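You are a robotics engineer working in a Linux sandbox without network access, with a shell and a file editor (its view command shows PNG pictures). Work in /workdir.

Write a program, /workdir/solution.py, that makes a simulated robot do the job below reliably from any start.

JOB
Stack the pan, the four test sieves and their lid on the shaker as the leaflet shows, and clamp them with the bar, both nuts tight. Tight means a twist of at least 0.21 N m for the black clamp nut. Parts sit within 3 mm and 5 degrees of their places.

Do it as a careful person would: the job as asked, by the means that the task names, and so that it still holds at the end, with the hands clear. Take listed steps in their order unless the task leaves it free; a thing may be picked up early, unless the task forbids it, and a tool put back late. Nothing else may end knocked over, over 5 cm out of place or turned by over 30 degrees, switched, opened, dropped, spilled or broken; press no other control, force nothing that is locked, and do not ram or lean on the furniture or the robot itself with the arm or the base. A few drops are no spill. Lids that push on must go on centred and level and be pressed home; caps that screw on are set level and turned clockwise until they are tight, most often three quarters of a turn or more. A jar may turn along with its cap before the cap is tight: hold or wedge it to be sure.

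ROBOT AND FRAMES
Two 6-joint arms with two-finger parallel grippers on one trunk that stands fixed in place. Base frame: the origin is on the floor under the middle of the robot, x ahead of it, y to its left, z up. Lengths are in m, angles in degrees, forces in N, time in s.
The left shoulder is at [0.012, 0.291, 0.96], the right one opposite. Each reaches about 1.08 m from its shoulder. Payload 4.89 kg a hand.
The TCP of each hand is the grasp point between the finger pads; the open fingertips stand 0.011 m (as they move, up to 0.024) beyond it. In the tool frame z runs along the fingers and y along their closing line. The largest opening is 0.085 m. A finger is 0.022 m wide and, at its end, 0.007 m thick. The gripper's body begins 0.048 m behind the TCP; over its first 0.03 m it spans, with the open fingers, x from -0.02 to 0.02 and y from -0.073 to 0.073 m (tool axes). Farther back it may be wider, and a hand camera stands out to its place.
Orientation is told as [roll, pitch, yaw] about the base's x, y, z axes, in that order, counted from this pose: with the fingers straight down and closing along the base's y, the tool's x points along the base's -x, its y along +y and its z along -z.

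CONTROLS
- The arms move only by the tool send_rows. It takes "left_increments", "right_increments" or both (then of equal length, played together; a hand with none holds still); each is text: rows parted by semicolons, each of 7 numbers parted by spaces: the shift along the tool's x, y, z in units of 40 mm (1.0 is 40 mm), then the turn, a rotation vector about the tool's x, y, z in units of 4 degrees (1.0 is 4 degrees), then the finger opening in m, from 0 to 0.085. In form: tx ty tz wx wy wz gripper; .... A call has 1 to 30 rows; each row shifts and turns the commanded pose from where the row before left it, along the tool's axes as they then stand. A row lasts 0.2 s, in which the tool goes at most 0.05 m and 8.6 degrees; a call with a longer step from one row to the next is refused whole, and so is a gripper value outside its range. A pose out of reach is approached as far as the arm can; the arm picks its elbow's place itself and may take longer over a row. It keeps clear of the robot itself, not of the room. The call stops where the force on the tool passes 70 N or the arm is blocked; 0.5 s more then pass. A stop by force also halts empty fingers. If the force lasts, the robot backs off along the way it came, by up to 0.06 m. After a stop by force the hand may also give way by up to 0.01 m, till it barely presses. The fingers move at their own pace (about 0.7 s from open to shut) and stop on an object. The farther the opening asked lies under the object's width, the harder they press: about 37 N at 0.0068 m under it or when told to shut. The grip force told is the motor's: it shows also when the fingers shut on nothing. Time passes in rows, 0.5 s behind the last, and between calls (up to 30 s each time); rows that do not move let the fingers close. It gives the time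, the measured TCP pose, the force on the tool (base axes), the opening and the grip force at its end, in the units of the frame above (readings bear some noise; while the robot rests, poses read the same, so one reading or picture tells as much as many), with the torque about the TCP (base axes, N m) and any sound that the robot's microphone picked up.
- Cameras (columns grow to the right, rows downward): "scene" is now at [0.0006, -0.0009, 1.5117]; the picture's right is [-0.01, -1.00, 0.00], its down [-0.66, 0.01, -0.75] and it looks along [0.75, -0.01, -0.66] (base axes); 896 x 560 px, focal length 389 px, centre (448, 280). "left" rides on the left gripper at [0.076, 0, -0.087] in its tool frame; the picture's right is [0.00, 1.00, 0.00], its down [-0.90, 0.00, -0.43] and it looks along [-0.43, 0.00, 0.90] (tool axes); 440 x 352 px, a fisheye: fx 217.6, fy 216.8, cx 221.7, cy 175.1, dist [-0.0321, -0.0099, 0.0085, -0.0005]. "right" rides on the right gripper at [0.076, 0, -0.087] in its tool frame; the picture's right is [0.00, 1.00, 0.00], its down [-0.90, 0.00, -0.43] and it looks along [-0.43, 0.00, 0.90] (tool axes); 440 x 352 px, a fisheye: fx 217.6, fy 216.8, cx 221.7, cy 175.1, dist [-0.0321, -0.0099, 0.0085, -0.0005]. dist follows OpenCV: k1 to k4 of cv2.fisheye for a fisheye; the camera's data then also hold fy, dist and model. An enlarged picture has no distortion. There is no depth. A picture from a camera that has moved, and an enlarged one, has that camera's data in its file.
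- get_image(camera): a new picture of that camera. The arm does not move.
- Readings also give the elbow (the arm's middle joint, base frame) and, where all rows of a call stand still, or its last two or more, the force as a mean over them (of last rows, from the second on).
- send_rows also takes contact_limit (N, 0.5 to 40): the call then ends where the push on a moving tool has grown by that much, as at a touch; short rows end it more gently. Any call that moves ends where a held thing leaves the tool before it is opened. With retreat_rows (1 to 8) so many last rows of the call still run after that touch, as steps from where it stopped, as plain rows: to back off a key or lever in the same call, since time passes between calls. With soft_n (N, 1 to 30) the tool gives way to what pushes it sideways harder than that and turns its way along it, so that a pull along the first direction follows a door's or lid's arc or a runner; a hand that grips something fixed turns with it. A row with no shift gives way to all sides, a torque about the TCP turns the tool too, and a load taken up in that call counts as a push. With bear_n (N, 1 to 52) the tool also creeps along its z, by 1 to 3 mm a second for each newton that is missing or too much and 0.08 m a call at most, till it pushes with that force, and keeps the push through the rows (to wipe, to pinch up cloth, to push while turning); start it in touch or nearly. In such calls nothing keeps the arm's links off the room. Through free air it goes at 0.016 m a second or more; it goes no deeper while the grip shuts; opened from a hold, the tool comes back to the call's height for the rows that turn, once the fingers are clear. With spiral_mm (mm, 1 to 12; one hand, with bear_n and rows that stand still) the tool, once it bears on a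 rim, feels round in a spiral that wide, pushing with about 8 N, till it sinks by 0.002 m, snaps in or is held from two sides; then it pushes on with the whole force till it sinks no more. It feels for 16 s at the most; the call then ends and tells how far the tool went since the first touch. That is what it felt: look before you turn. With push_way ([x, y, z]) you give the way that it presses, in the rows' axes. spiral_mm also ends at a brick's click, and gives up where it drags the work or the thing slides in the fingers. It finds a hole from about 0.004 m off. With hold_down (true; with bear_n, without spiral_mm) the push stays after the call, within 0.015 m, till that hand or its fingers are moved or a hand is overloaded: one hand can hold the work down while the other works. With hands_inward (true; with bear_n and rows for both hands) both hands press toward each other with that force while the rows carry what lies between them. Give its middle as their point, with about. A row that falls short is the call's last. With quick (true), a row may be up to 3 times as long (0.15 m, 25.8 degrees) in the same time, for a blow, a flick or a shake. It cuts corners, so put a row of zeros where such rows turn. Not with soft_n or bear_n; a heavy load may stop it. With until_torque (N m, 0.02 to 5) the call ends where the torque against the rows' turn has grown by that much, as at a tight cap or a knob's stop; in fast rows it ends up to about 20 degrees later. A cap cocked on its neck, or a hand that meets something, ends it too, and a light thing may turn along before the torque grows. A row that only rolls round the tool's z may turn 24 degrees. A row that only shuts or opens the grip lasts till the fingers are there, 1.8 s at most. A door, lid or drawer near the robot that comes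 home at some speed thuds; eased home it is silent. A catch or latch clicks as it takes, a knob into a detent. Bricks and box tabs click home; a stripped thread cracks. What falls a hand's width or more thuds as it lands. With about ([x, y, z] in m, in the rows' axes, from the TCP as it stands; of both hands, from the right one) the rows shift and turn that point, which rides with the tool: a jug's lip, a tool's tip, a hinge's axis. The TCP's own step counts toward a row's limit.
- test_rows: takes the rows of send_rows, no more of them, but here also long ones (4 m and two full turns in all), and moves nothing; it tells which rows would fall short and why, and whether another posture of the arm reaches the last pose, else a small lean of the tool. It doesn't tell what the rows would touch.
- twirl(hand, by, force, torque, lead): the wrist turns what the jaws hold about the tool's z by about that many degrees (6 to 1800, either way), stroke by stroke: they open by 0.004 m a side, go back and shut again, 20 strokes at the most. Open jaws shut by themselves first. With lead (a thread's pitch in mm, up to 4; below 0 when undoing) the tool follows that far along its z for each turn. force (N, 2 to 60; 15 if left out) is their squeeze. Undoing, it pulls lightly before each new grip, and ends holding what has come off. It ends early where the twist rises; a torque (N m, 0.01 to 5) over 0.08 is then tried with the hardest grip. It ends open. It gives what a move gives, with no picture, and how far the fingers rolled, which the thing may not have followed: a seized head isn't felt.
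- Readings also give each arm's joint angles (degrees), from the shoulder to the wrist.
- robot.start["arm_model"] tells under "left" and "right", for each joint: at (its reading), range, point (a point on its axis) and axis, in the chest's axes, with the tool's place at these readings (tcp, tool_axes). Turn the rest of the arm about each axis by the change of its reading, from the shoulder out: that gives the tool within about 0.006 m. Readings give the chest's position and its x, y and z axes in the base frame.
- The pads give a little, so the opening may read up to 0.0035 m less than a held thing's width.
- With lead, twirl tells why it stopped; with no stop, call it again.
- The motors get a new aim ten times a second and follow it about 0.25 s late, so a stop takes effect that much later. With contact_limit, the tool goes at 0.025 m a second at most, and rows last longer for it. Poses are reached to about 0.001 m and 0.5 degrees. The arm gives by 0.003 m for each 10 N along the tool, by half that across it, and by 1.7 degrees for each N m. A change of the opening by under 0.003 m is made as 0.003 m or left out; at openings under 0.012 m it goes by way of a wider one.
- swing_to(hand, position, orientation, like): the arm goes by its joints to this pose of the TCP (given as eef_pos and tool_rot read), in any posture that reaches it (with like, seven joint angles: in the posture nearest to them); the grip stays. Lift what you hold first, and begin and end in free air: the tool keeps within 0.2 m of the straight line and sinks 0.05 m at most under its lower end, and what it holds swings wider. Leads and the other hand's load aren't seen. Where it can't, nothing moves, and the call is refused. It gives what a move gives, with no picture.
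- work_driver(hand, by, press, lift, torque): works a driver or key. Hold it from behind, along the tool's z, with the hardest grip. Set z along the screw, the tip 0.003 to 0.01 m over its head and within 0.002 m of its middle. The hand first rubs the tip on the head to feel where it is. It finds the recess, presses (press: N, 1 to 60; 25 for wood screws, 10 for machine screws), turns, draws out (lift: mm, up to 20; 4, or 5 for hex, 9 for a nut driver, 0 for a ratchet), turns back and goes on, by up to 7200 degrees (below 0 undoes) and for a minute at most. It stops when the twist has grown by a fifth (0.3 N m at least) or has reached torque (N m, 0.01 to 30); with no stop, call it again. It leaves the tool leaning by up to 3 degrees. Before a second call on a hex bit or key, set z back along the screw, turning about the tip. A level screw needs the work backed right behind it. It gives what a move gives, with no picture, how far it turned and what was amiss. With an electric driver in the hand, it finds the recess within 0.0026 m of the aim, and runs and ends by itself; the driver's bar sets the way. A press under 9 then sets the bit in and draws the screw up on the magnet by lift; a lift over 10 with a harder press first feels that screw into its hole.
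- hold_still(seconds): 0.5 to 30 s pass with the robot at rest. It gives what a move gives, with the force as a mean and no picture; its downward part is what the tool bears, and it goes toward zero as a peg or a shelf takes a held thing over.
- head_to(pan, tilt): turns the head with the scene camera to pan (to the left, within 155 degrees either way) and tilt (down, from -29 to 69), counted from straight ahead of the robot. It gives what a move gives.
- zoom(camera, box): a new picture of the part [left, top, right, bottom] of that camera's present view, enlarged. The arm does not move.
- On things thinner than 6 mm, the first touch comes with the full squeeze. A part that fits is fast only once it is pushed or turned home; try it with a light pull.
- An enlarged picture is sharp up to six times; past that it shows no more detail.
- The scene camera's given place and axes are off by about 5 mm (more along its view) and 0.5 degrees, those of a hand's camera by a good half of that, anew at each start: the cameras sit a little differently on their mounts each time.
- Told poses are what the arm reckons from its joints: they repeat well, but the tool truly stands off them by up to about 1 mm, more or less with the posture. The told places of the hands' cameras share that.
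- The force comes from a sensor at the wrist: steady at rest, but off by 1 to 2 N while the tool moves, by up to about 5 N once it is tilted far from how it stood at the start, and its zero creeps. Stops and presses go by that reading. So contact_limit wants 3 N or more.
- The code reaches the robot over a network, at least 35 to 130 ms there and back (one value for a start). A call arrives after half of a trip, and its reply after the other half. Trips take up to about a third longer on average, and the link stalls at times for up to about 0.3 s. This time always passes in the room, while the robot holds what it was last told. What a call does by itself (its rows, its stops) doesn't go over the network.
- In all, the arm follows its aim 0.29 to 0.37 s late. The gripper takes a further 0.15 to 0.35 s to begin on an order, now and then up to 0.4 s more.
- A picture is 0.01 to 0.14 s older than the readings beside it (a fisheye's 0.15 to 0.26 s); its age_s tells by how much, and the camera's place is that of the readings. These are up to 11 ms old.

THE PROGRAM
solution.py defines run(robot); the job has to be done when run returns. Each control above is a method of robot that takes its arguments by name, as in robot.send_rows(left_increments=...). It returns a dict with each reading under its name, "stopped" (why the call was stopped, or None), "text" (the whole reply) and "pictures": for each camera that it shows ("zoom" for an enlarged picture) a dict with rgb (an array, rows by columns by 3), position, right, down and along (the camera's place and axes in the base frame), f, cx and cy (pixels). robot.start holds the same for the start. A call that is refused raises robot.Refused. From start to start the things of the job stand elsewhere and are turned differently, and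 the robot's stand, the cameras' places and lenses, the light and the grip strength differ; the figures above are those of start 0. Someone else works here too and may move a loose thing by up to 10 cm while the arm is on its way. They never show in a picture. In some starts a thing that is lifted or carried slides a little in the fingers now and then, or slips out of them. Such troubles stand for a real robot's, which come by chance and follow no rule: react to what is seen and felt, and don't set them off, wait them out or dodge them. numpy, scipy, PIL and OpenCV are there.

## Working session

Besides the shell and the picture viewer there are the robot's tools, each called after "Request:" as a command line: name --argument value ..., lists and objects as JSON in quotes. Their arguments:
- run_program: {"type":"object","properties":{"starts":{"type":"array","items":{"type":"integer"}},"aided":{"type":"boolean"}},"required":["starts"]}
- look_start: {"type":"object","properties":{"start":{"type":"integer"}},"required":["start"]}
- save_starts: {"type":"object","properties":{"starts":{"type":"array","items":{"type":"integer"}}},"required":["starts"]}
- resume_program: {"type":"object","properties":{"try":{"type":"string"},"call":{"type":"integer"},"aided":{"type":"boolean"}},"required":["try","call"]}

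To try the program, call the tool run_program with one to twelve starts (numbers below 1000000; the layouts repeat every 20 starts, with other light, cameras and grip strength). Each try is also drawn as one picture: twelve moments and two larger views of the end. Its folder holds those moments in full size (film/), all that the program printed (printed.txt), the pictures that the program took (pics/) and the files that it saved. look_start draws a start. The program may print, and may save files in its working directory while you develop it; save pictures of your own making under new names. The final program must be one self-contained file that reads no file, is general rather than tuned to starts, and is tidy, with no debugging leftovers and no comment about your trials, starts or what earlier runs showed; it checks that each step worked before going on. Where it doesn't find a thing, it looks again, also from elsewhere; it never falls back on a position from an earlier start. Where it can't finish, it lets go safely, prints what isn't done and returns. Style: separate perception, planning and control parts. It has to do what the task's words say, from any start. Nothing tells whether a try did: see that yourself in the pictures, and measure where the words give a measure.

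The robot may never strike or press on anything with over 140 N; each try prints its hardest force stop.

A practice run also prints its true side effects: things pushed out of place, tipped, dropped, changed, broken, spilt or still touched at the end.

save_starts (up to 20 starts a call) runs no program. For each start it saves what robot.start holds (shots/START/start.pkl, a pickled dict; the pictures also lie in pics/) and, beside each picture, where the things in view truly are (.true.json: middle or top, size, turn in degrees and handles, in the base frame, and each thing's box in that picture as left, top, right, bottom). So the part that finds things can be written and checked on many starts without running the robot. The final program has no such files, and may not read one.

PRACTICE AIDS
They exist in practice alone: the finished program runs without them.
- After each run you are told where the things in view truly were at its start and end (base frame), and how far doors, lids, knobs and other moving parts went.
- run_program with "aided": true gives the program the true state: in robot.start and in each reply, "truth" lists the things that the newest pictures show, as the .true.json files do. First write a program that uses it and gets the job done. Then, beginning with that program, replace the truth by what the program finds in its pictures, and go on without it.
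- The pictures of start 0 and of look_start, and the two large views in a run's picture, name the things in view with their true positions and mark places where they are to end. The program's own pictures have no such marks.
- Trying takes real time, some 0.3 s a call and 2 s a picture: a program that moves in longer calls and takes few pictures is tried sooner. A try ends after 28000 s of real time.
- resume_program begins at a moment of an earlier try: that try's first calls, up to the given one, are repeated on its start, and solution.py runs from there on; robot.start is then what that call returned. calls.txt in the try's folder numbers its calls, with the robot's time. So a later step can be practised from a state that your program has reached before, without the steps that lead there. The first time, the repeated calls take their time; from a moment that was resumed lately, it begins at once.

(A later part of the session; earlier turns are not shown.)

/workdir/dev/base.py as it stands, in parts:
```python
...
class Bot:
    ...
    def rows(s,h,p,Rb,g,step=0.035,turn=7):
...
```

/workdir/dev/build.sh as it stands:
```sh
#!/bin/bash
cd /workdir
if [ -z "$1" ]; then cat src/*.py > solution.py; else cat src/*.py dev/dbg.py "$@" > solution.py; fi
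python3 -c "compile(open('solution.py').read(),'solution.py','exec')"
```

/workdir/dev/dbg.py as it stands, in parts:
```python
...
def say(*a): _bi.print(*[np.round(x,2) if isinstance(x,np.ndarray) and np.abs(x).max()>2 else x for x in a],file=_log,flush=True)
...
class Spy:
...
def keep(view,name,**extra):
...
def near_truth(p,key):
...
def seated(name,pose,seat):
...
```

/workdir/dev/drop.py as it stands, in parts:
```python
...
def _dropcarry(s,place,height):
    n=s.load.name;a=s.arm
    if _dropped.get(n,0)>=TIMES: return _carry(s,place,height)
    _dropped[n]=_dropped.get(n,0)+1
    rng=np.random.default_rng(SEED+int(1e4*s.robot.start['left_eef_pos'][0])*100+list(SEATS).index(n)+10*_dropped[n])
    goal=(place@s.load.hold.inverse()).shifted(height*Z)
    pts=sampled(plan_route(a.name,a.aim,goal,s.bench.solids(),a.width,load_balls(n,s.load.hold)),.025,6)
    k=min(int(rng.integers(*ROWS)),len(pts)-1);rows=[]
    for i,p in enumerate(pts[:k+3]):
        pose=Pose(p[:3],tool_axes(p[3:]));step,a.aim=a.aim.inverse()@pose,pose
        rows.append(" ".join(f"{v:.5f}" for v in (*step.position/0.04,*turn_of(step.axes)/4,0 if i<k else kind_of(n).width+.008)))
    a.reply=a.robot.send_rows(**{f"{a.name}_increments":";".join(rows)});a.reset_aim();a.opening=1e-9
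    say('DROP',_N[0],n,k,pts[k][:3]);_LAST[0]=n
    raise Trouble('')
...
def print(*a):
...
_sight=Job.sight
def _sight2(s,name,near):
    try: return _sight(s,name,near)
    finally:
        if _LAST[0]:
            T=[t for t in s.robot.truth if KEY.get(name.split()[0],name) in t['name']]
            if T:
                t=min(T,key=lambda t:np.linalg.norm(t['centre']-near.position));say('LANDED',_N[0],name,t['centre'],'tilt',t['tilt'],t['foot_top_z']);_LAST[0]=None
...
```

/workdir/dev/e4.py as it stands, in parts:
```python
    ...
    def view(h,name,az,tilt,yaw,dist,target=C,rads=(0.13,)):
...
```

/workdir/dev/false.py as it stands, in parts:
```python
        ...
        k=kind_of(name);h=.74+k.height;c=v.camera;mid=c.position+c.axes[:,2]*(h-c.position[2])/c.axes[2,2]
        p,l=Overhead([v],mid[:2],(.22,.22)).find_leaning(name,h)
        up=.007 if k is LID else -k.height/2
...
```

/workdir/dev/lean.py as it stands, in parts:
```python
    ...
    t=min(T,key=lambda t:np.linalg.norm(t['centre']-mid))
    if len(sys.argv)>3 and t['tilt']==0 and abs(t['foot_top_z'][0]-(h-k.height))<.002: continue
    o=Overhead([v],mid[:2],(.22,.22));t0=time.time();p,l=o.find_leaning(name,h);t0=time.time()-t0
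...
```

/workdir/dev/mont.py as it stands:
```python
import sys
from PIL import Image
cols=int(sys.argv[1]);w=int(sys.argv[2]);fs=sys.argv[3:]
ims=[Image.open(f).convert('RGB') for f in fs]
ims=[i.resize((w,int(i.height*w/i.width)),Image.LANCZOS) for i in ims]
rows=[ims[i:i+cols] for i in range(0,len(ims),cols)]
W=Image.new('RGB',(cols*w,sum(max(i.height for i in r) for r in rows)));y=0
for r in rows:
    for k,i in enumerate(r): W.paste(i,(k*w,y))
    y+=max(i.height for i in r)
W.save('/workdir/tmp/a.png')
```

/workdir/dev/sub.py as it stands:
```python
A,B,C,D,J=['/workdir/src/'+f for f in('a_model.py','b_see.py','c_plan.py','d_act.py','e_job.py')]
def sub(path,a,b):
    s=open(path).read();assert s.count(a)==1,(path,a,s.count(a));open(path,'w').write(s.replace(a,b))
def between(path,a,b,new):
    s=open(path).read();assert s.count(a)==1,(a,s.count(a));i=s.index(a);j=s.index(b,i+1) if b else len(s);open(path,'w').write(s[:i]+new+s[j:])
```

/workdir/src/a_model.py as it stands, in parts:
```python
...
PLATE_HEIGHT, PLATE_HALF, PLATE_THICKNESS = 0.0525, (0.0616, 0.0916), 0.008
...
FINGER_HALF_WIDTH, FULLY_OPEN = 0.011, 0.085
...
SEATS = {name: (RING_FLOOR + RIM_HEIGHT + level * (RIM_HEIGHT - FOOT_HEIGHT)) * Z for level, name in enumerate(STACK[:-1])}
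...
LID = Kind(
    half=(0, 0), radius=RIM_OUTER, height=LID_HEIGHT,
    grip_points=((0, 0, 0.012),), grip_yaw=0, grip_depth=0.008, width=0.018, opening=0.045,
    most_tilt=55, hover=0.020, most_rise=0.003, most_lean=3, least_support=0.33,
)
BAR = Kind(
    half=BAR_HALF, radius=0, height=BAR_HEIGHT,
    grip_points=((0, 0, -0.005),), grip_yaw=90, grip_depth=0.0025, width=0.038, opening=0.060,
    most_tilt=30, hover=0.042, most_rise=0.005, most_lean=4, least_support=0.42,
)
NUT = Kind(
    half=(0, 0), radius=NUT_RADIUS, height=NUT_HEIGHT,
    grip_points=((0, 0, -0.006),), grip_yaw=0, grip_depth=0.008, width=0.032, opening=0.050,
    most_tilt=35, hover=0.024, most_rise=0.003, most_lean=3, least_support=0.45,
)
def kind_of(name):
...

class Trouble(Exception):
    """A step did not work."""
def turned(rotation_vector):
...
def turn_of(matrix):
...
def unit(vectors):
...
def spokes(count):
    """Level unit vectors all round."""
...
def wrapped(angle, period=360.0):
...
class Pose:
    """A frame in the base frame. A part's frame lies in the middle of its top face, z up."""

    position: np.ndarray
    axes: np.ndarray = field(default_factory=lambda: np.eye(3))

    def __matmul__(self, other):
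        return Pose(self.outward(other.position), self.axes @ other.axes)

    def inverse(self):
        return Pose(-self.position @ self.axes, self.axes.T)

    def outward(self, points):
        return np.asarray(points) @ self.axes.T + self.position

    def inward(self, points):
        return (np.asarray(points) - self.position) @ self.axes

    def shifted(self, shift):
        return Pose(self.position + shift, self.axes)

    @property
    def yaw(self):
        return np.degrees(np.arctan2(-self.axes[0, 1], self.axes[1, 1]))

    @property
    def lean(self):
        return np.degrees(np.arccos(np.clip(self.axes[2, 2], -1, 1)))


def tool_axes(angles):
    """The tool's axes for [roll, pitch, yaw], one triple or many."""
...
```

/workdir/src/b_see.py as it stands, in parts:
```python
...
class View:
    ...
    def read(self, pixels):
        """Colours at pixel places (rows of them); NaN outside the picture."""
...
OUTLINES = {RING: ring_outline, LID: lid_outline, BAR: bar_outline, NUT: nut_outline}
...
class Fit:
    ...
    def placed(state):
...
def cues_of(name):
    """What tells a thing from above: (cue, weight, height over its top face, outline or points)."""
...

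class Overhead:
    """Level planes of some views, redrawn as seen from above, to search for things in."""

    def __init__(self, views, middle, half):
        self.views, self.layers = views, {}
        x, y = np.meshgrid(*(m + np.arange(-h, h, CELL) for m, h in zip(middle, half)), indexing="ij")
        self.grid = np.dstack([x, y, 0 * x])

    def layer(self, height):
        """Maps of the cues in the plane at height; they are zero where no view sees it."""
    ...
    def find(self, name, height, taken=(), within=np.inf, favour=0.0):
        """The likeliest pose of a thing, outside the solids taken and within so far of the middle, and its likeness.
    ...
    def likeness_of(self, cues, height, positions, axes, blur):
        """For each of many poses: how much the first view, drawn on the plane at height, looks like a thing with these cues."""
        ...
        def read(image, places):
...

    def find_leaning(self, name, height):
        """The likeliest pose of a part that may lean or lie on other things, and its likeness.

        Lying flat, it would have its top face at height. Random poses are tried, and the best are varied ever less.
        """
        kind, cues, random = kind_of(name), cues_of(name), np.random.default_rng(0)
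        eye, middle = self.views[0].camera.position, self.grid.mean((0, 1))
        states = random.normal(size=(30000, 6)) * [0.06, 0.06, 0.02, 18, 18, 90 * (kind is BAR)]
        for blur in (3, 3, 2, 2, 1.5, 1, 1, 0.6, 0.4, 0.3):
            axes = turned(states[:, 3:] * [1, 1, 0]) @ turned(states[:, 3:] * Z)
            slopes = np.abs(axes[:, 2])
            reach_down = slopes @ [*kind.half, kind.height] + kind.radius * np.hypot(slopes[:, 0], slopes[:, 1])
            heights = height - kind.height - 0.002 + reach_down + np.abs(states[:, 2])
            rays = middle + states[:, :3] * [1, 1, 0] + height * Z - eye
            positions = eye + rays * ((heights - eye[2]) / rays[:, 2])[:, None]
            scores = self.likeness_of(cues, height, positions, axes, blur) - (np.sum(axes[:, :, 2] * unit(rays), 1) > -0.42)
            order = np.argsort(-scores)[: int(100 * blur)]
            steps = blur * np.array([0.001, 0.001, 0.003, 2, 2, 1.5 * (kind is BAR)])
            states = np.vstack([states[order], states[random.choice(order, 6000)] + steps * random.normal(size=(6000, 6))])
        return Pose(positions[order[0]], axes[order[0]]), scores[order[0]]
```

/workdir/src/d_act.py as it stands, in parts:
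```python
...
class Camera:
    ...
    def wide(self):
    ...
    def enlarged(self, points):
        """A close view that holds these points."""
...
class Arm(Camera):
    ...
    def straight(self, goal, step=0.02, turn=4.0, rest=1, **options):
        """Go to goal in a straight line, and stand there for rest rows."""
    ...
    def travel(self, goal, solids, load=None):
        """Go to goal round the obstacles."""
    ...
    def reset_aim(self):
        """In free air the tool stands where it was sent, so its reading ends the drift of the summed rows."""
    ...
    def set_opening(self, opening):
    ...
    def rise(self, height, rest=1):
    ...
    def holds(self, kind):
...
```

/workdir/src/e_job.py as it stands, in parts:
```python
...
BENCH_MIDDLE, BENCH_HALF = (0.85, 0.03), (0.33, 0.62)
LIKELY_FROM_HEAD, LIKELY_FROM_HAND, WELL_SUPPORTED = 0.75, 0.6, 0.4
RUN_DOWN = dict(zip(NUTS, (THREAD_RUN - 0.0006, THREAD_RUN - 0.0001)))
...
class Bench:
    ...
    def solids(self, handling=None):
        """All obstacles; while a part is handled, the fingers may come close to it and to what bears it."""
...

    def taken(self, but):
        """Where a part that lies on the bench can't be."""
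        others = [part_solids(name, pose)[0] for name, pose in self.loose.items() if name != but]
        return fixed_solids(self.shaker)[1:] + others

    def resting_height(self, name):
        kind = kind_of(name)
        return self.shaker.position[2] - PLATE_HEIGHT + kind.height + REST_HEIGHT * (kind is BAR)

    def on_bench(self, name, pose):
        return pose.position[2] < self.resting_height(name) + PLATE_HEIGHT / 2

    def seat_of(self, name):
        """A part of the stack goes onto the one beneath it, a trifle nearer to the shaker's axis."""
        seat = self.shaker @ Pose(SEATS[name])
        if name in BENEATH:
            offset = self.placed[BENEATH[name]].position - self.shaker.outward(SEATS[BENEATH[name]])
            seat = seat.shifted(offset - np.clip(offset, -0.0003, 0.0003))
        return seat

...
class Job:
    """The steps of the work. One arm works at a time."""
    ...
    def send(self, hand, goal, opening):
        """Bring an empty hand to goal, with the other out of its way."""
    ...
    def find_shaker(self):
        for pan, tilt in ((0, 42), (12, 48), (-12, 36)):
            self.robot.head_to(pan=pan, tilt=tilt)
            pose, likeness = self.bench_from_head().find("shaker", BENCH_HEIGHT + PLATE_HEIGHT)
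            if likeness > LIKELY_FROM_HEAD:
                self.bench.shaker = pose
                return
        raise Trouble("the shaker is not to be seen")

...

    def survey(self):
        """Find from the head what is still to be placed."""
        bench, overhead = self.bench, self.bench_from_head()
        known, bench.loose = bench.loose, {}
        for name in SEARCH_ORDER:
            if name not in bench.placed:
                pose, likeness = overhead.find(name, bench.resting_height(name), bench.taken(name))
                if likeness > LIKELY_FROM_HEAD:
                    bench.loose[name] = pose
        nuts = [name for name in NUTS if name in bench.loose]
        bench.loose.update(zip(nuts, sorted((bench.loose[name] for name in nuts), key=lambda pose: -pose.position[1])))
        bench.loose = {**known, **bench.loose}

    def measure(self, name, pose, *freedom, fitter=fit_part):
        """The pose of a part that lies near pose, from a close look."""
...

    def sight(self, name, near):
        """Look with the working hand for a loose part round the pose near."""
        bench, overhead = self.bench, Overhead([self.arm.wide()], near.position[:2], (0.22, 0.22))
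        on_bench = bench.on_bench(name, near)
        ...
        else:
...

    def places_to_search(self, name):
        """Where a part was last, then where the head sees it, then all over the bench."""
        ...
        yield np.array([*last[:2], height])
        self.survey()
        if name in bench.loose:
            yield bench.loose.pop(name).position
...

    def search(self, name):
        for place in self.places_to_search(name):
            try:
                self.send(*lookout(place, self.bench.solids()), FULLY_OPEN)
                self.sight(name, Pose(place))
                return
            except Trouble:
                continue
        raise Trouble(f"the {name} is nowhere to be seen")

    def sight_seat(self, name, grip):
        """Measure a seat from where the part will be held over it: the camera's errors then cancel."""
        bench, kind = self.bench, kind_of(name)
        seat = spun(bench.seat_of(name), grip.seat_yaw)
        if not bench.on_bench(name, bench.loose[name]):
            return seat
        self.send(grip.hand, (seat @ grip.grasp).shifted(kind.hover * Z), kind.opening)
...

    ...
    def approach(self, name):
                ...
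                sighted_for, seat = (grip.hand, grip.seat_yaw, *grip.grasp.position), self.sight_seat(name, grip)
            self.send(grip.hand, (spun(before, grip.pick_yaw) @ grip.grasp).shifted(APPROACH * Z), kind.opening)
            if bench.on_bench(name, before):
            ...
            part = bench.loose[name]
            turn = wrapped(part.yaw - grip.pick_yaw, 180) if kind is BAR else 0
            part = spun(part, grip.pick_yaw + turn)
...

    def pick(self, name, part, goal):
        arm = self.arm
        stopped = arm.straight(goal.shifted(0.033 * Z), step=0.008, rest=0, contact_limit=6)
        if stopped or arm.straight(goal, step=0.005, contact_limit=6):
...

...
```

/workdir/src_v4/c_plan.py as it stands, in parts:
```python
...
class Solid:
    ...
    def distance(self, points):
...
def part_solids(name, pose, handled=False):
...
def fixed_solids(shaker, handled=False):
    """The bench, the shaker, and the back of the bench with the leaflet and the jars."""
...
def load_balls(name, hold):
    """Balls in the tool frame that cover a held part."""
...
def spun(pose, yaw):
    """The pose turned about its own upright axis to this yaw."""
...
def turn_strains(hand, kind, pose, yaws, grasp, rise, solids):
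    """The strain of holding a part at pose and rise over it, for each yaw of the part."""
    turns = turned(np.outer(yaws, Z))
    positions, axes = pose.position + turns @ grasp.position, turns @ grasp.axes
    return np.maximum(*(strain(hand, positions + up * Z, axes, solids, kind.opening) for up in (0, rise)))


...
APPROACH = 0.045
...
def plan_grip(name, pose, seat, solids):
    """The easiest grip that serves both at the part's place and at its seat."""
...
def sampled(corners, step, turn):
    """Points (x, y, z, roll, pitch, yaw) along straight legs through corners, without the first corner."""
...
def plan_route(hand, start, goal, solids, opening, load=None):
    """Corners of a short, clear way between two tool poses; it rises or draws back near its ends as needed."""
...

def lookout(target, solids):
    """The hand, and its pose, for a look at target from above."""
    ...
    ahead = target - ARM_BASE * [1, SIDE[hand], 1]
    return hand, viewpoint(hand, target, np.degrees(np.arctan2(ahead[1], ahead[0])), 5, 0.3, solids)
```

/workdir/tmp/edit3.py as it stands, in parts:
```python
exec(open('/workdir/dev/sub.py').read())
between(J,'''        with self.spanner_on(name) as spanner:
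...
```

```bash
cd /workdir; python3 - <<'E'
exec(open('dev/sub.py').read())
sub(A,'''    @property
    def yaw(self):''','''    @property
    def up(self):
        return self.axes[:, 2]

    @property
    def yaw(self):''')
sub(B,'''    def find_leaning(self, name, height):
        """The likeliest pose of a part that may lean or lie on other things, and its likeness.

        Lying flat, it would have its top face at height. Random poses are tried, and the best are varied ever less.
        """
        kind, cues, random = kind_of(name), cues_of(name), np.random.default_rng(0)
        eye, middle = self.views[0].camera.position, self.grid.mean((0, 1))
''','''    def find_leaning(self, name, floor, taken):
        """The likeliest pose of a part that leans or lies on other things, over the height floor, and its likeness.

        Many random poses are tried, and the best are varied less and less.
        """
        kind, cues, random = kind_of(name), cues_of(name), np.random.default_rng(0)
        eye, middle, height = self.views[0].camera.position, self.grid.mean((0, 1)), floor + kind.height
''')
between(B,'''            heights = height - kind.height''','''            order = np.argsort(-scores)''','''            heights = floor - 0.002 + reach_down + np.abs(states[:, 2])
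            rays = middle + states[:, :3] * [1, 1, 0] + height * Z - eye
            positions = eye + rays * ((heights - eye[2]) / rays[:, 2])[:, None]
            edge_on = np.sum(axes[:, :, 2] * unit(rays), 1) > -0.42
            scores = self.likeness_of(cues, height, positions, axes, blur) - (edge_on | sunk_in(taken, kind, positions))
''')
sub(B,'''class Overhead:
''','''def sunk_in(solids, kind, positions):
    """Whether a part with its top face at these positions would lie within one of the solids."""
    return np.min([solid.distance(positions) for solid in solids], 0) < 0.4 * kind.height


class Overhead:
''')
sub(C,'''    turns = turned(np.outer(yaws, Z))
''','''    turns = pose.axes @ turned(np.outer(yaws - pose.yaw, Z))
''')
sub(C,'''positions + up * Z, axes, solids, kind.opening) for up in (0, rise)))''','''positions + up * pose.up, axes, solids, kind.opening) for up in (0, rise)))''')
sub(C,'''def lookout(target, solids):''','''def lookout(target, solids, tilt=5):''')
sub(C,'''ahead[0])), 5, 0.3, solids)''','''ahead[0])), tilt, 0.3, solids)''')
between(J,'''    def taken(self, but):''','''    def resting_height''','''    def taken(self, but):
        """Where a loose part can't be."""
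        others = [part_solids(name, pose)[0] for name, pose in {**self.loose, **self.placed}.items() if name != but]
        return fixed_solids(self.shaker)[1:] + others

''')
between(J,'''    def on_bench(self''','''    def seat_of''','''    def lies_flat(self, name, pose):
        return pose.lean < 3 and abs(pose.position[2] - self.resting_height(name)) < 0.007

    def on_shaker(self, pose):
        x, y, z = self.shaker.inward(pose.position)
        return np.hypot(x, y) < 0.11 and z > 0

''')
between(J,'''    def sight(self, name, near):''','''    def places_to_search''','''    def overhead(self, near):
        return Overhead([self.arm.wide()], near.position[:2], (0.22, 0.22))

    def sight(self, name, near, lean=3):
        """The pose of a loose part that lies about level somewhere round the pose near."""
        bench = self.bench
        if bench.on_shaker(near):
            pose, likeness = self.overhead(near).find(name, near.position[2], within=0.04, favour=0.1)
        else:
            pose, likeness = self.overhead(near).find(name, bench.resting_height(name), bench.taken(name), favour=0.2)
        if likeness < LIKELY_FROM_HAND:
            raise Trouble(f"the {name} is not where it was")
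        return self.measure(name, pose, 0.0025, lean, 0.005 if lean or name == "bar" else 0.001)

    def sight_leaning(self, name, near):
        """The pose of a part that has come to rest on other things round the pose near."""
        kind, taken = kind_of(name), self.bench.taken(name)
        floor = max(near.position[2] - kind.height - 0.02, self.bench.shaker.position[2] - PLATE_HEIGHT)
        pose, likeness = self.overhead(near).find_leaning(name, floor, taken)
        if likeness > LIKELY_LEANING:
            pose = self.measure(name, pose, fitter=fit_leaning_part)
            if not sunk_in(taken, kind, pose.position):
                return pose
        raise Trouble(f"the {name} is not to be seen")

''')
between(J,'''    def search(self, name):''','''    def sight_seat''','''    def search(self, name):
        """Find a part; where it lies oddly, make sure from a second point of view."""
        bench = self.bench
        for place in self.places_to_search(name):
            for sight in (self.sight, self.sight_leaning):
                with suppress(Trouble):
                    self.send(*lookout(place, bench.solids()), FULLY_OPEN)
                    pose = sight(name, Pose(place))
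                    if not bench.lies_flat(name, pose) and not seated(name, pose, bench.seat_of(name)):
                        self.send(*lookout(pose.position, bench.solids(), tilt=-20), FULLY_OPEN)
                        pose = self.measure(name, pose, 0.002, 2)
                    bench.loose[name] = pose
                    return
        raise Trouble(f"the {name} is nowhere to be seen")

''')
sub(J,'if not bench.on_bench(name, bench.loose[name]):','if bench.on_shaker(bench.loose[name]):')
between(J,'''            self.send(grip.hand, (spun(before''','''            turn = wrapped(part.yaw''','''            self.send(grip.hand, (spun(before, grip.pick_yaw) @ grip.grasp).shifted(APPROACH * before.up), kind.opening)
            flat = bench.lies_flat(name, before)
            part = bench.loose[name] = self.sight(name, before, lean=0) if flat else self.measure(name, before, 0.002, 2)
''')
sub(J,'goal.shifted(0.033 * Z)','goal.shifted(0.033 * part.up)')
sub(J,'LIKELY_FROM_HEAD, LIKELY_FROM_HAND, WELL_SUPPORTED = 0.75, 0.6, 0.4','LIKELY_FROM_HEAD, LIKELY_FROM_HAND, LIKELY_LEANING, WELL_SUPPORTED = 0.75, 0.6, 0.7, 0.4')
sub(J,'''    def survey(self):
        """Find from the head what is still to be placed."""''','''    def survey(self, missing=None):
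        """Find from the head what is still to be placed; for a missing part, even a poor likeness is worth a look."""''')
sub(J,'''                if likeness > LIKELY_FROM_HEAD:
                    bench.loose[name] = pose''','''                if likeness > (0.45 if name == missing else LIKELY_FROM_HEAD):
                    bench.loose[name] = pose''')
sub(J,'''        self.survey()
        if name in''','''        self.survey(name)
        if name in''')
s=open('dev/drop.py').read().replace("def _sight2(s,name,near):\n    try: return _sight(s,name,near)","def _sight2(s,name,near,**k):\n    try: return _sight(s,name,near,**k)")
open('dev/drop.py','w').write(s)
open('dev/dbg.py','a').write('''
_fl=Overhead.find_leaning
def _fl2(s,name,*a):
    r=_fl(s,name,*a);say('  leaning',_N[0],name,r[0].position,'lean %.0f like %.2f'%(r[0].lean,r[1]))
    return r
Overhead.find_leaning=_fl2
_flp=fit_leaning_part
def _flp2(view,kind,pose):
    global _QUIET
    _QUIET=True;r=_flp(view,kind,pose);_QUIET=False;nm=OUTLINES[kind].__name__[:3]
    say('  leanfit',_N[0],nm,'at',r.pose.position,'d',np.round((r.pose.position-pose.position)*1000,1),'lean %.1f sup %.2f'%(r.pose.lean,r.support),near_truth(r.pose,nm))
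    if SAVE: keep(view,'v%03d_%s0'%(_N[0],nm),start=flat(pose),fit=flat(r.pose),freedom=None)
    return r
fit_leaning_part=_flp2
''')
E
grep -n "on_bench" src/*.py; sed -i 's/find_leaning(name,h)/find_leaning(name,.74,[Solid(Pose(0*Z),(0,0),0,0)])/' dev/lean.py dev/false.py; dev/build.sh dev/drop.py
```

```text
(no output)
```

Request:
run_program --starts '[100,101,103,105]' --aided true

```text
start 100: the program ran to its end; ended at 624 s after 329 calls; force stops 0; side effects: none; picture: runs/037_start100/film.png
truly, at the start (base frame, m): steel catch pan middle [0.812, -0.174, 0.756], turned -88.0 degrees; blue test sieve middle [0.943, 0.441, 0.756], turned -90.0 degrees; green test sieve middle [0.849, -0.339, 0.756], turned -100.0 degrees; yellow test sieve middle [0.695, 0.302, 0.756], turned -99.0 degrees; red test sieve middle [0.927, 0.305, 0.756], turned -97.0 degrees; sieve lid middle [0.994, -0.167, 0.757], turned -74.0 degrees; clamp bar middle [0.696, 0.059, 0.758], turned -107.0 degrees; black clamp nut middle [0.795, 0.263, 0.748], turned 6.0 degrees; black clamp nut middle [0.655, -0.09, 0.748], turned 26.0 degrees; bar rest middle [0.696, 0.059, 0.746], turned -107.0 degrees
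truly, at the end (base frame, m): steel catch pan middle [0.875, 0.05, 0.81], turned -80.0 degrees; blue test sieve middle [0.875, 0.05, 0.835], turned -80.0 degrees; green test sieve middle [0.875, 0.05, 0.86], turned -96.0 degrees; yellow test sieve middle [0.875, 0.051, 0.885], turned -101.0 degrees; red test sieve middle [0.875, 0.05, 0.91], turned -83.0 degrees; sieve lid middle [0.875, 0.05, 0.936], turned -70.0 degrees; clamp bar middle [0.757, 0.054, 0.745], turned -92.0 degrees; black clamp nut middle [0.749, 0.221, 0.748], turned -93.0 degrees; black clamp nut middle [0.655, -0.09, 0.748], turned 26.0 degrees
no hand can take the bar to its place; trying again
no hand can take the bar to its place; trying again
no hand can take the bar to its place; trying again
no hand can take the bar to its place; trying again
Giving up: 5 attempts have failed
the bar is not in place; the nut left is not in place; the n

start 101: the program ran to its end; ended at 941 s after 529 calls; force stops 0; side effects: none; picture: runs/037_start101/film.png
truly, at the start (base frame, m): steel catch pan middle [0.8, -0.167, 0.756], turned -79.0 degrees; blue test sieve middle [0.916, 0.447, 0.756], turned -108.0 degrees; green test sieve middle [0.883, -0.35, 0.756], turned -120.0 degrees; yellow test sieve middle [0.696, 0.401, 0.756], turned -71.0 degrees; red test sieve middle [0.929, 0.255, 0.756], turned -86.0 degrees; sieve lid middle [1.041, -0.139, 0.757], turned -92.0 degrees; clamp bar middle [0.721, 0.031, 0.758], turned -69.0 degrees; black clamp nut middle [0.72, 0.186, 0.748], turned 24.0 degrees; black clamp nut middle [0.702, -0.133, 0.748], turned -7.0 degrees; bar rest middle [0.721, 0.031, 0.746], turned -69.0 degrees
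truly, at the end (base frame, m): steel catch pan middle [0.875, 0.05, 0.81], turned 179.0 degrees; blue test sieve middle [0.876, 0.05, 0.835], turned -107.0 degrees; green test sieve middle [0.875, 0.05, 0.86], turned -117.0 degrees; yellow test sieve middle [0.875, 0.05, 0.885], turned -70.0 degrees; red test sieve middle [0.875, 0.049, 0.91], turned -114.0 degrees; sieve lid middle [0.874, 0.05, 0.936], turned -88.0 degrees; clamp bar middle [0.876, 0.05, 0.934], turned 90.0 degrees; black clamp nut middle [0.875, 0.124, 0.947], turned 21.0 degrees; black clamp nut middle [0.699, -0.132, 0.748], turned -6.0 degrees
the green has slipped out of the fingers; trying again
the lid has slipped out of the fingers; trying again
the fingers missed the bar; trying again
the fingers missed the bar; trying again
the fingers missed the bar; trying again
the nut left is not where it was expected; trying again
the nut left is not where it was expected; trying again
the nut left is not where it was expected; trying again
the nut left is nowhere to be seen; trying again
Giving up: 5 attempts have failed
the nut left is not in place; the nut right is not in place;

start 103: the program ran to its end; ended at 579 s after 321 calls; force stops 0; side effects: sv lid was dropped, not set down; sv red was dropped, not set down; sv bar was dropped, not set down; picture: runs/037_start103/film.png
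truly, at the start (base frame, m): steel catch pan middle [0.803, -0.167, 0.756], turned -88.0 degrees; blue test sieve middle [0.919, 0.414, 0.756], turned -96.0 degrees; green test sieve middle [0.859, -0.299, 0.756], turned -88.0 degrees; yellow test sieve middle [0.723, 0.318, 0.756], turned -94.0 degrees; red test sieve middle [0.89, 0.273, 0.756], turned -100.0 degrees; sieve lid middle [1.028, -0.076, 0.757], turned -112.0 degrees; clamp bar middle [0.682, 0.056, 0.758], turned -103.0 degrees; black clamp nut middle [0.76, 0.19, 0.748], turned -29.0 degrees; black clamp nut middle [0.662, -0.112, 0.748], turned -18.0 degrees; bar rest middle [0.682, 0.056, 0.746], turned -103.0 degrees
truly, at the end (base frame, m): steel catch pan middle [0.876, 0.05, 0.81], turned -90.0 degrees; blue test sieve middle [0.876, 0.051, 0.835], turned -101.0 degrees; green test sieve middle [0.876, 0.051, 0.86], turned -87.0 degrees; yellow test sieve middle [0.876, 0.05, 0.885], turned -80.0 degrees; red test sieve middle [0.876, 0.05, 0.91], turned -101.0 degrees; sieve lid middle [0.875, 0.05, 0.936], turned -122.0 degrees; clamp bar middle [0.761, 0.052, 0.745], turned -92.0 degrees; black clamp nut middle [0.784, 0.172, 0.748], turned -17.0 degrees; black clamp nut middle [0.662, -0.112, 0.748], turned -18.0 degrees
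no hand can take the bar to its place; trying again
no hand can take the bar to its place; trying again
no hand can take the bar to its place; trying again
no hand can take the bar to its place; trying again
Giving up: 5 attempts have failed
the bar is not in place; the nut left is not in place; the n

start 105: the program ran to its end; ended at 631 s after 338 calls; force stops 0; side effects: none; picture: runs/037_start105/film.png
truly, at the start (base frame, m): steel catch pan middle [0.796, -0.14, 0.756], turned -107.0 degrees; blue test sieve middle [0.901, 0.448, 0.756], turned -86.0 degrees; green test sieve middle [0.908, -0.318, 0.756], turned -129.0 degrees; yellow test sieve middle [0.702, 0.379, 0.756], turned -71.0 degrees; red test sieve middle [0.901, 0.285, 0.756], turned -77.0 degrees; sieve lid middle [0.978, -0.16, 0.757], turned -101.0 degrees; clamp bar middle [0.71, 0.065, 0.758], turned -93.0 degrees; black clamp nut middle [0.723, 0.277, 0.748], turned -16.0 degrees; black clamp nut middle [0.663, -0.07, 0.748], turned 24.0 degrees
truly, at the end (base frame, m): steel catch pan middle [0.874, 0.05, 0.81], turned -110.0 degrees; blue test sieve middle [0.875, 0.049, 0.835], turned -87.0 degrees; green test sieve middle [0.876, 0.05, 0.86], turned -132.0 degrees; yellow test sieve middle [0.876, 0.05, 0.885], turned -95.0 degrees; red test sieve middle [0.875, 0.049, 0.91], turned -68.0 degrees; sieve lid middle [0.876, 0.049, 0.936], turned -96.0 degrees; clamp bar middle [0.762, 0.057, 0.745], turned -88.0 degrees; black clamp nut middle [0.756, 0.271, 0.748], turned -6.0 degrees; black clamp nut middle [0.663, -0.07, 0.748], turned 24.0 degrees
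the right hand did not get there: stopped in row 5 (right ha
the yellow has slipped out of the fingers; trying again
no hand can take the bar to its place; trying again
no hand can take the bar to its place; trying again
no hand can take the bar to its place; trying again
no hand can take the bar to its place; trying again
Giving up: 5 attempts have failed
the bar is not in place; the nut left is not in place; the n
```

```bash
cd /workdir; cat > dev/landed.sh <<'E'
grep -H LANDED runs/$1_*/log.txt | sed 's/runs\///; s/\/log.txt:LANDED//' | grep -v "tilt 0 \[0.74,"; grep LANDED runs/$1_*/log.txt | wc -l
E
sh dev/landed.sh 037
```

```text
037_start100 46 pan [0.765, -0.071, 0.777] tilt 29 [0.729, 0.825]
037_start100 86 blue [0.864, 0.282, 0.775] tilt 26 [0.734, 0.815]
037_start100 173 yellow [0.742, 0.239, 0.764] tilt 10 [0.735, 0.792]
037_start101 223 red [0.781, 0.197, 0.777] tilt 29 [0.727, 0.826]
037_start101 322 bar [0.721, 0.042, 0.755] tilt 165 [0.745, 0.764]
037_start101 414 nut left [0.732, 0.267, 0.748] tilt 180 [0.74, 0.757]
037_start103 87 blue [0.861, 0.336, 0.774] tilt 25 [0.729, 0.82]
037_start103 173 yellow [0.763, 0.213, 0.765] tilt 11 [0.737, 0.793]
037_start105 193 yellow [0.765, 0.26, 0.764] tilt 10 [0.738, 0.789]
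037_start105 233 red [0.787, 0.279, 0.763] tilt 9 [0.739, 0.787]
29
```

```bash
cd /workdir
cp -r src src_v5; cat > dev/tumble.py <<'E'

SAVE=False
def run(robot):
    r=Spy(robot);j=Job(r);b=j.bench
    b.shaker=Pose(np.array([.875,.05,.7925]));j.survey()
    rng=np.random.default_rng(int(1e4*robot.start['left_eef_pos'][0]))
    for name,key in(('nut left','nut'),('nut right','nut'),('lid','lid'),('bar','clamp bar')):
        kind=kind_of(name);origin=b.loose.pop(name);last=origin.position;out=[];flip=False
        def true():
            j.send(*lookout(np.array([*last[:2],.75]),b.solids()),.085);j.arm.wide()
            T=[t for t in r.truth if key in t['name']]
            return min(T,key=lambda t:np.linalg.norm(t['centre'][:2]-last[:2]))
        try:
            t=true()
            for i in range(7):
                part=Pose(np.array([*t['centre'][:2],t['foot_top_z'][1]-(.024 if kind is LID else .005 if flip and kind is NUT else 0)]),turned((t['yaw']+90)*Z))
                if kind is NUT and flip: part=part.shifted(.003*Z)
                b.loose[name]=part;seat=b.seat_of(name) if kind is not LID else b.shaker@Pose(SEATS['lid'])
                g=plan_grip(name,origin,seat,b.solids(name));part=spun(part,g.pick_yaw if kind is not BAR else g.pick_yaw+wrapped(part.yaw-g.pick_yaw,180))
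                goal=part@g.grasp;j.send(g.hand,goal.shifted(APPROACH*Z),kind.opening if kind is not BAR else .05);a=j.arm
                a.straight(goal,step=.008,contact_limit=8);a.set_opening(0);del b.loose[name]
                if not a.holds(kind): out.append('miss');a.set_opening(.06);a.rise(.05);break
                a.rise(APPROACH);load=load_balls(name,g.grasp.inverse())
                a.travel((spun(origin,g.pick_yaw)@g.grasp).shifted(APPROACH*Z),b.solids(),load)
                pts=sampled(plan_route(a.name,a.aim,(spun(seat,g.seat_yaw)@g.grasp).shifted(kind.hover*Z),b.solids(),a.width,load),.025,6)
                k=min(int(rng.integers(1,7)),len(pts)-1);rows=[]
                for n,p in enumerate(pts[:k+3]):
                    pose=Pose(p[:3],tool_axes(p[3:]));step,a.aim=a.aim.inverse()@pose,pose
                    rows.append(" ".join(f"{v:.5f}" for v in (*step.position/0.04,*turn_of(step.axes)/4,0 if n<k else kind.width+.008)))
                a.reply=r.send_rows(**{f"{a.name}_increments":";".join(rows)});a.reset_aim();last=pts[k][:3];a.set_opening(kind.opening);a.rise(.03)
                t=true();tilt=180-t['tilt'] if flip else t['tilt'];flip=t['tilt']>90
                out.append('k%d:%d@%.2f,%.2f'%(k,tilt,*t['centre'][:2]));last=np.array(t['centre'])
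                keep(j.arm.wide(),'t_%s%d'%(name.replace(' ',''),i));keep(j.arm.enlarged(np.array(t['centre'])+(kind.radius+kind.half[1]+.015)*spokes(8)),'z_%s%d'%(name.replace(' ',''),i))
                if 12<t['tilt']<168 or (flip and kind is LID) or t['centre'][2]<.7 or t['centre'][2]>.78: break
        except (Trouble,r.Refused,ValueError) as e:
            out.append(str(e)[:30]);j.arm.set_opening(.07);j.arm.rise(.04)
        b.loose[name]=Pose(np.array([*last[:2],.76]))
        _bi.print(name,*out)
E
dev/build.sh dev/tumble.py
```

```text
(no output)
```

Request:
run_program --starts '[106,107,108,109]' --aided true

```text
start 106: the program ran to its end; ended at 172 s after 85 calls; force stops 0; side effects: none; picture: runs/038_start106/film.png
truly, at the start (base frame, m): steel catch pan middle [0.791, -0.172, 0.756], turned -103.0 degrees; blue test sieve middle [0.963, 0.424, 0.756], turned -107.0 degrees; green test sieve middle [0.907, -0.343, 0.756], turned -80.0 degrees; yellow test sieve middle [0.705, 0.391, 0.756], turned -113.0 degrees; red test sieve middle [0.887, 0.28, 0.756], turned -83.0 degrees; sieve lid middle [0.95, -0.182, 0.757], turned -57.0 degrees; clamp bar middle [0.724, 0.015, 0.758], turned -80.0 degrees; black clamp nut middle [0.664, 0.172, 0.748], turned 8.0 degrees; black clamp nut middle [0.662, -0.139, 0.748], turned 11.0 degrees
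truly, at the end (base frame, m): steel catch pan middle [0.79, -0.17, 0.756], turned -104.0 degrees; blue test sieve middle [0.963, 0.424, 0.756], turned -107.0 degrees; green test sieve middle [0.907, -0.343, 0.756], turned -80.0 degrees; yellow test sieve middle [0.705, 0.391, 0.756], turned -113.0 degrees; red test sieve middle [0.887, 0.28, 0.756], turned -83.0 degrees; sieve lid middle [0.985, -0.127, 0.757], turned 110.0 degrees; clamp bar middle [0.773, 0.028, 0.752], turned -88.0 degrees; black clamp nut middle [0.764, 0.144, 0.748], turned 12.0 degrees; black clamp nut middle [0.638, -0.079, 0.748], turned 13.0 degrees; bar rest middle [0.724, 0.015, 0.746], turned -80.0 degrees
nut left k6:0@0.76,0.14 k6:0@0.76,0.14 miss
nut right miss
lid k1:0@0.90,-0.18 k5:180@0.98,-0.13
bar k3:22@0.77,0.03

start 107: the program ran to its end; ended at 234 s after 128 calls; force stops 0; side effects: none; picture: runs/038_start107/film.png
truly, at the start (base frame, m): steel catch pan middle [0.787, -0.142, 0.756], turned -87.0 degrees; blue test sieve middle [0.923, 0.432, 0.756], turned -78.0 degrees; green test sieve middle [0.789, -0.282, 0.756], turned -107.0 degrees; yellow test sieve middle [0.714, 0.341, 0.756], turned -69.0 degrees; red test sieve middle [0.858, 0.298, 0.756], turned -92.0 degrees; sieve lid middle [1.041, -0.165, 0.757], turned -84.0 degrees; clamp bar middle [0.728, 0.08, 0.758], turned -98.0 degrees; black clamp nut middle [0.746, 0.222, 0.748], turned -19.0 degrees; black clamp nut middle [0.659, -0.082, 0.748], turned 2.0 degrees; bar rest middle [0.728, 0.08, 0.746], turned -98.0 degrees
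truly, at the end (base frame, m): steel catch pan middle [0.787, -0.143, 0.756], turned -86.0 degrees; blue test sieve middle [0.923, 0.432, 0.756], turned -78.0 degrees; green test sieve middle [0.789, -0.282, 0.756], turned -107.0 degrees; yellow test sieve middle [0.714, 0.341, 0.756], turned -69.0 degrees; red test sieve middle [0.858, 0.298, 0.756], turned -92.0 degrees; sieve lid middle [1.015, -0.169, 0.757], turned -94.0 degrees; clamp bar middle [0.778, 0.064, 0.759], turned -86.0 degrees; black clamp nut middle [0.799, 0.22, 0.748], turned -21.0 degrees; black clamp nut middle [0.721, -0.141, 0.756], turned -41.0 degrees; bar rest middle [0.728, 0.08, 0.746], turned -98.0 degrees
nut left miss
nut right k4:90@0.72,-0.14
lid k4:0@1.01,-0.13 k2:0@1.04,-0.17 k1:0@1.05,-0.18 k4:0@1.02,-0.13 k3:0@1.03,-0.18 k3:0@1.02,-0.17 k2:0@1.01,-0.17
bar k2:90@0.78,0.06

start 108: the program ran to its end; ended at 132 s after 69 calls; force stops 0; side effects: sv nut0 on the floor; picture: runs/038_start108/film.png
truly, at the start (base frame, m): steel catch pan middle [0.792, -0.153, 0.756], turned -93.0 degrees; blue test sieve middle [0.914, 0.399, 0.756], turned -98.0 degrees; green test sieve middle [0.812, -0.338, 0.756], turned -124.0 degrees; yellow test sieve middle [0.729, 0.413, 0.756], turned -83.0 degrees; red test sieve middle [0.862, 0.252, 0.756], turned -78.0 degrees; sieve lid middle [0.955, -0.145, 0.757], turned -107.0 degrees; clamp bar middle [0.688, 0.021, 0.758], turned -65.0 degrees; black clamp nut middle [0.754, 0.198, 0.748], turned 21.0 degrees; black clamp nut middle [0.651, -0.111, 0.748], turned -11.0 degrees
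truly, at the end (base frame, m): 
nut left k5:0@0.65,-0.11 k1:0@0.77,0.20 k1:0@0.77,0.19 min() iterable argument is emp
nut right min() iterable argument is emp
lid min() iterable argument is emp
bar min() iterable argument is emp

start 109: the program ran to its end; ended at 95 s after 45 calls; force stops 0; side effects: none; picture: runs/038_start109/film.png
truly, at the start (base frame, m): steel catch pan middle [0.794, -0.152, 0.756], turned -77.0 degrees; blue test sieve middle [0.919, 0.404, 0.756], turned -97.0 degrees; green test sieve middle [0.797, -0.32, 0.756], turned -114.0 degrees; yellow test sieve middle [0.696, 0.361, 0.756], turned -82.0 degrees; red test sieve middle [0.888, 0.266, 0.756], turned -87.0 degrees; sieve lid middle [1.052, -0.056, 0.757], turned -117.0 degrees; clamp bar middle [0.683, 0.056, 0.758], turned -96.0 degrees; black clamp nut middle [0.675, 0.188, 0.748], turned 12.0 degrees; black clamp nut middle [0.65, -0.106, 0.748], turned -16.0 degrees; bar rest middle [0.683, 0.056, 0.746], turned -96.0 degrees
truly, at the end (base frame, m): 
nut left k3:180@0.62,0.20 min() iterable argument is emp
nut right min() iterable argument is emp
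lid min() iterable argument is emp
bar min() iterable argument is emp
```

```bash
cd /workdir; R=runs/038_start; python3 dev/mont.py 5 320 ${R}109/z_nutleft0.png ${R}107/z_nutright0.png ${R}106/z_nutleft0.png ${R}106/z_bar0.png ${R}107/z_bar0.png ${R}109/t_nutleft0.png ${R}107/t_nutright0.png ${R}106/z_lid1.png ${R}106/t_bar0.png $(ls runs/037_start100/v*_bar0.png | tail -1)
```

```text
(no output)
```

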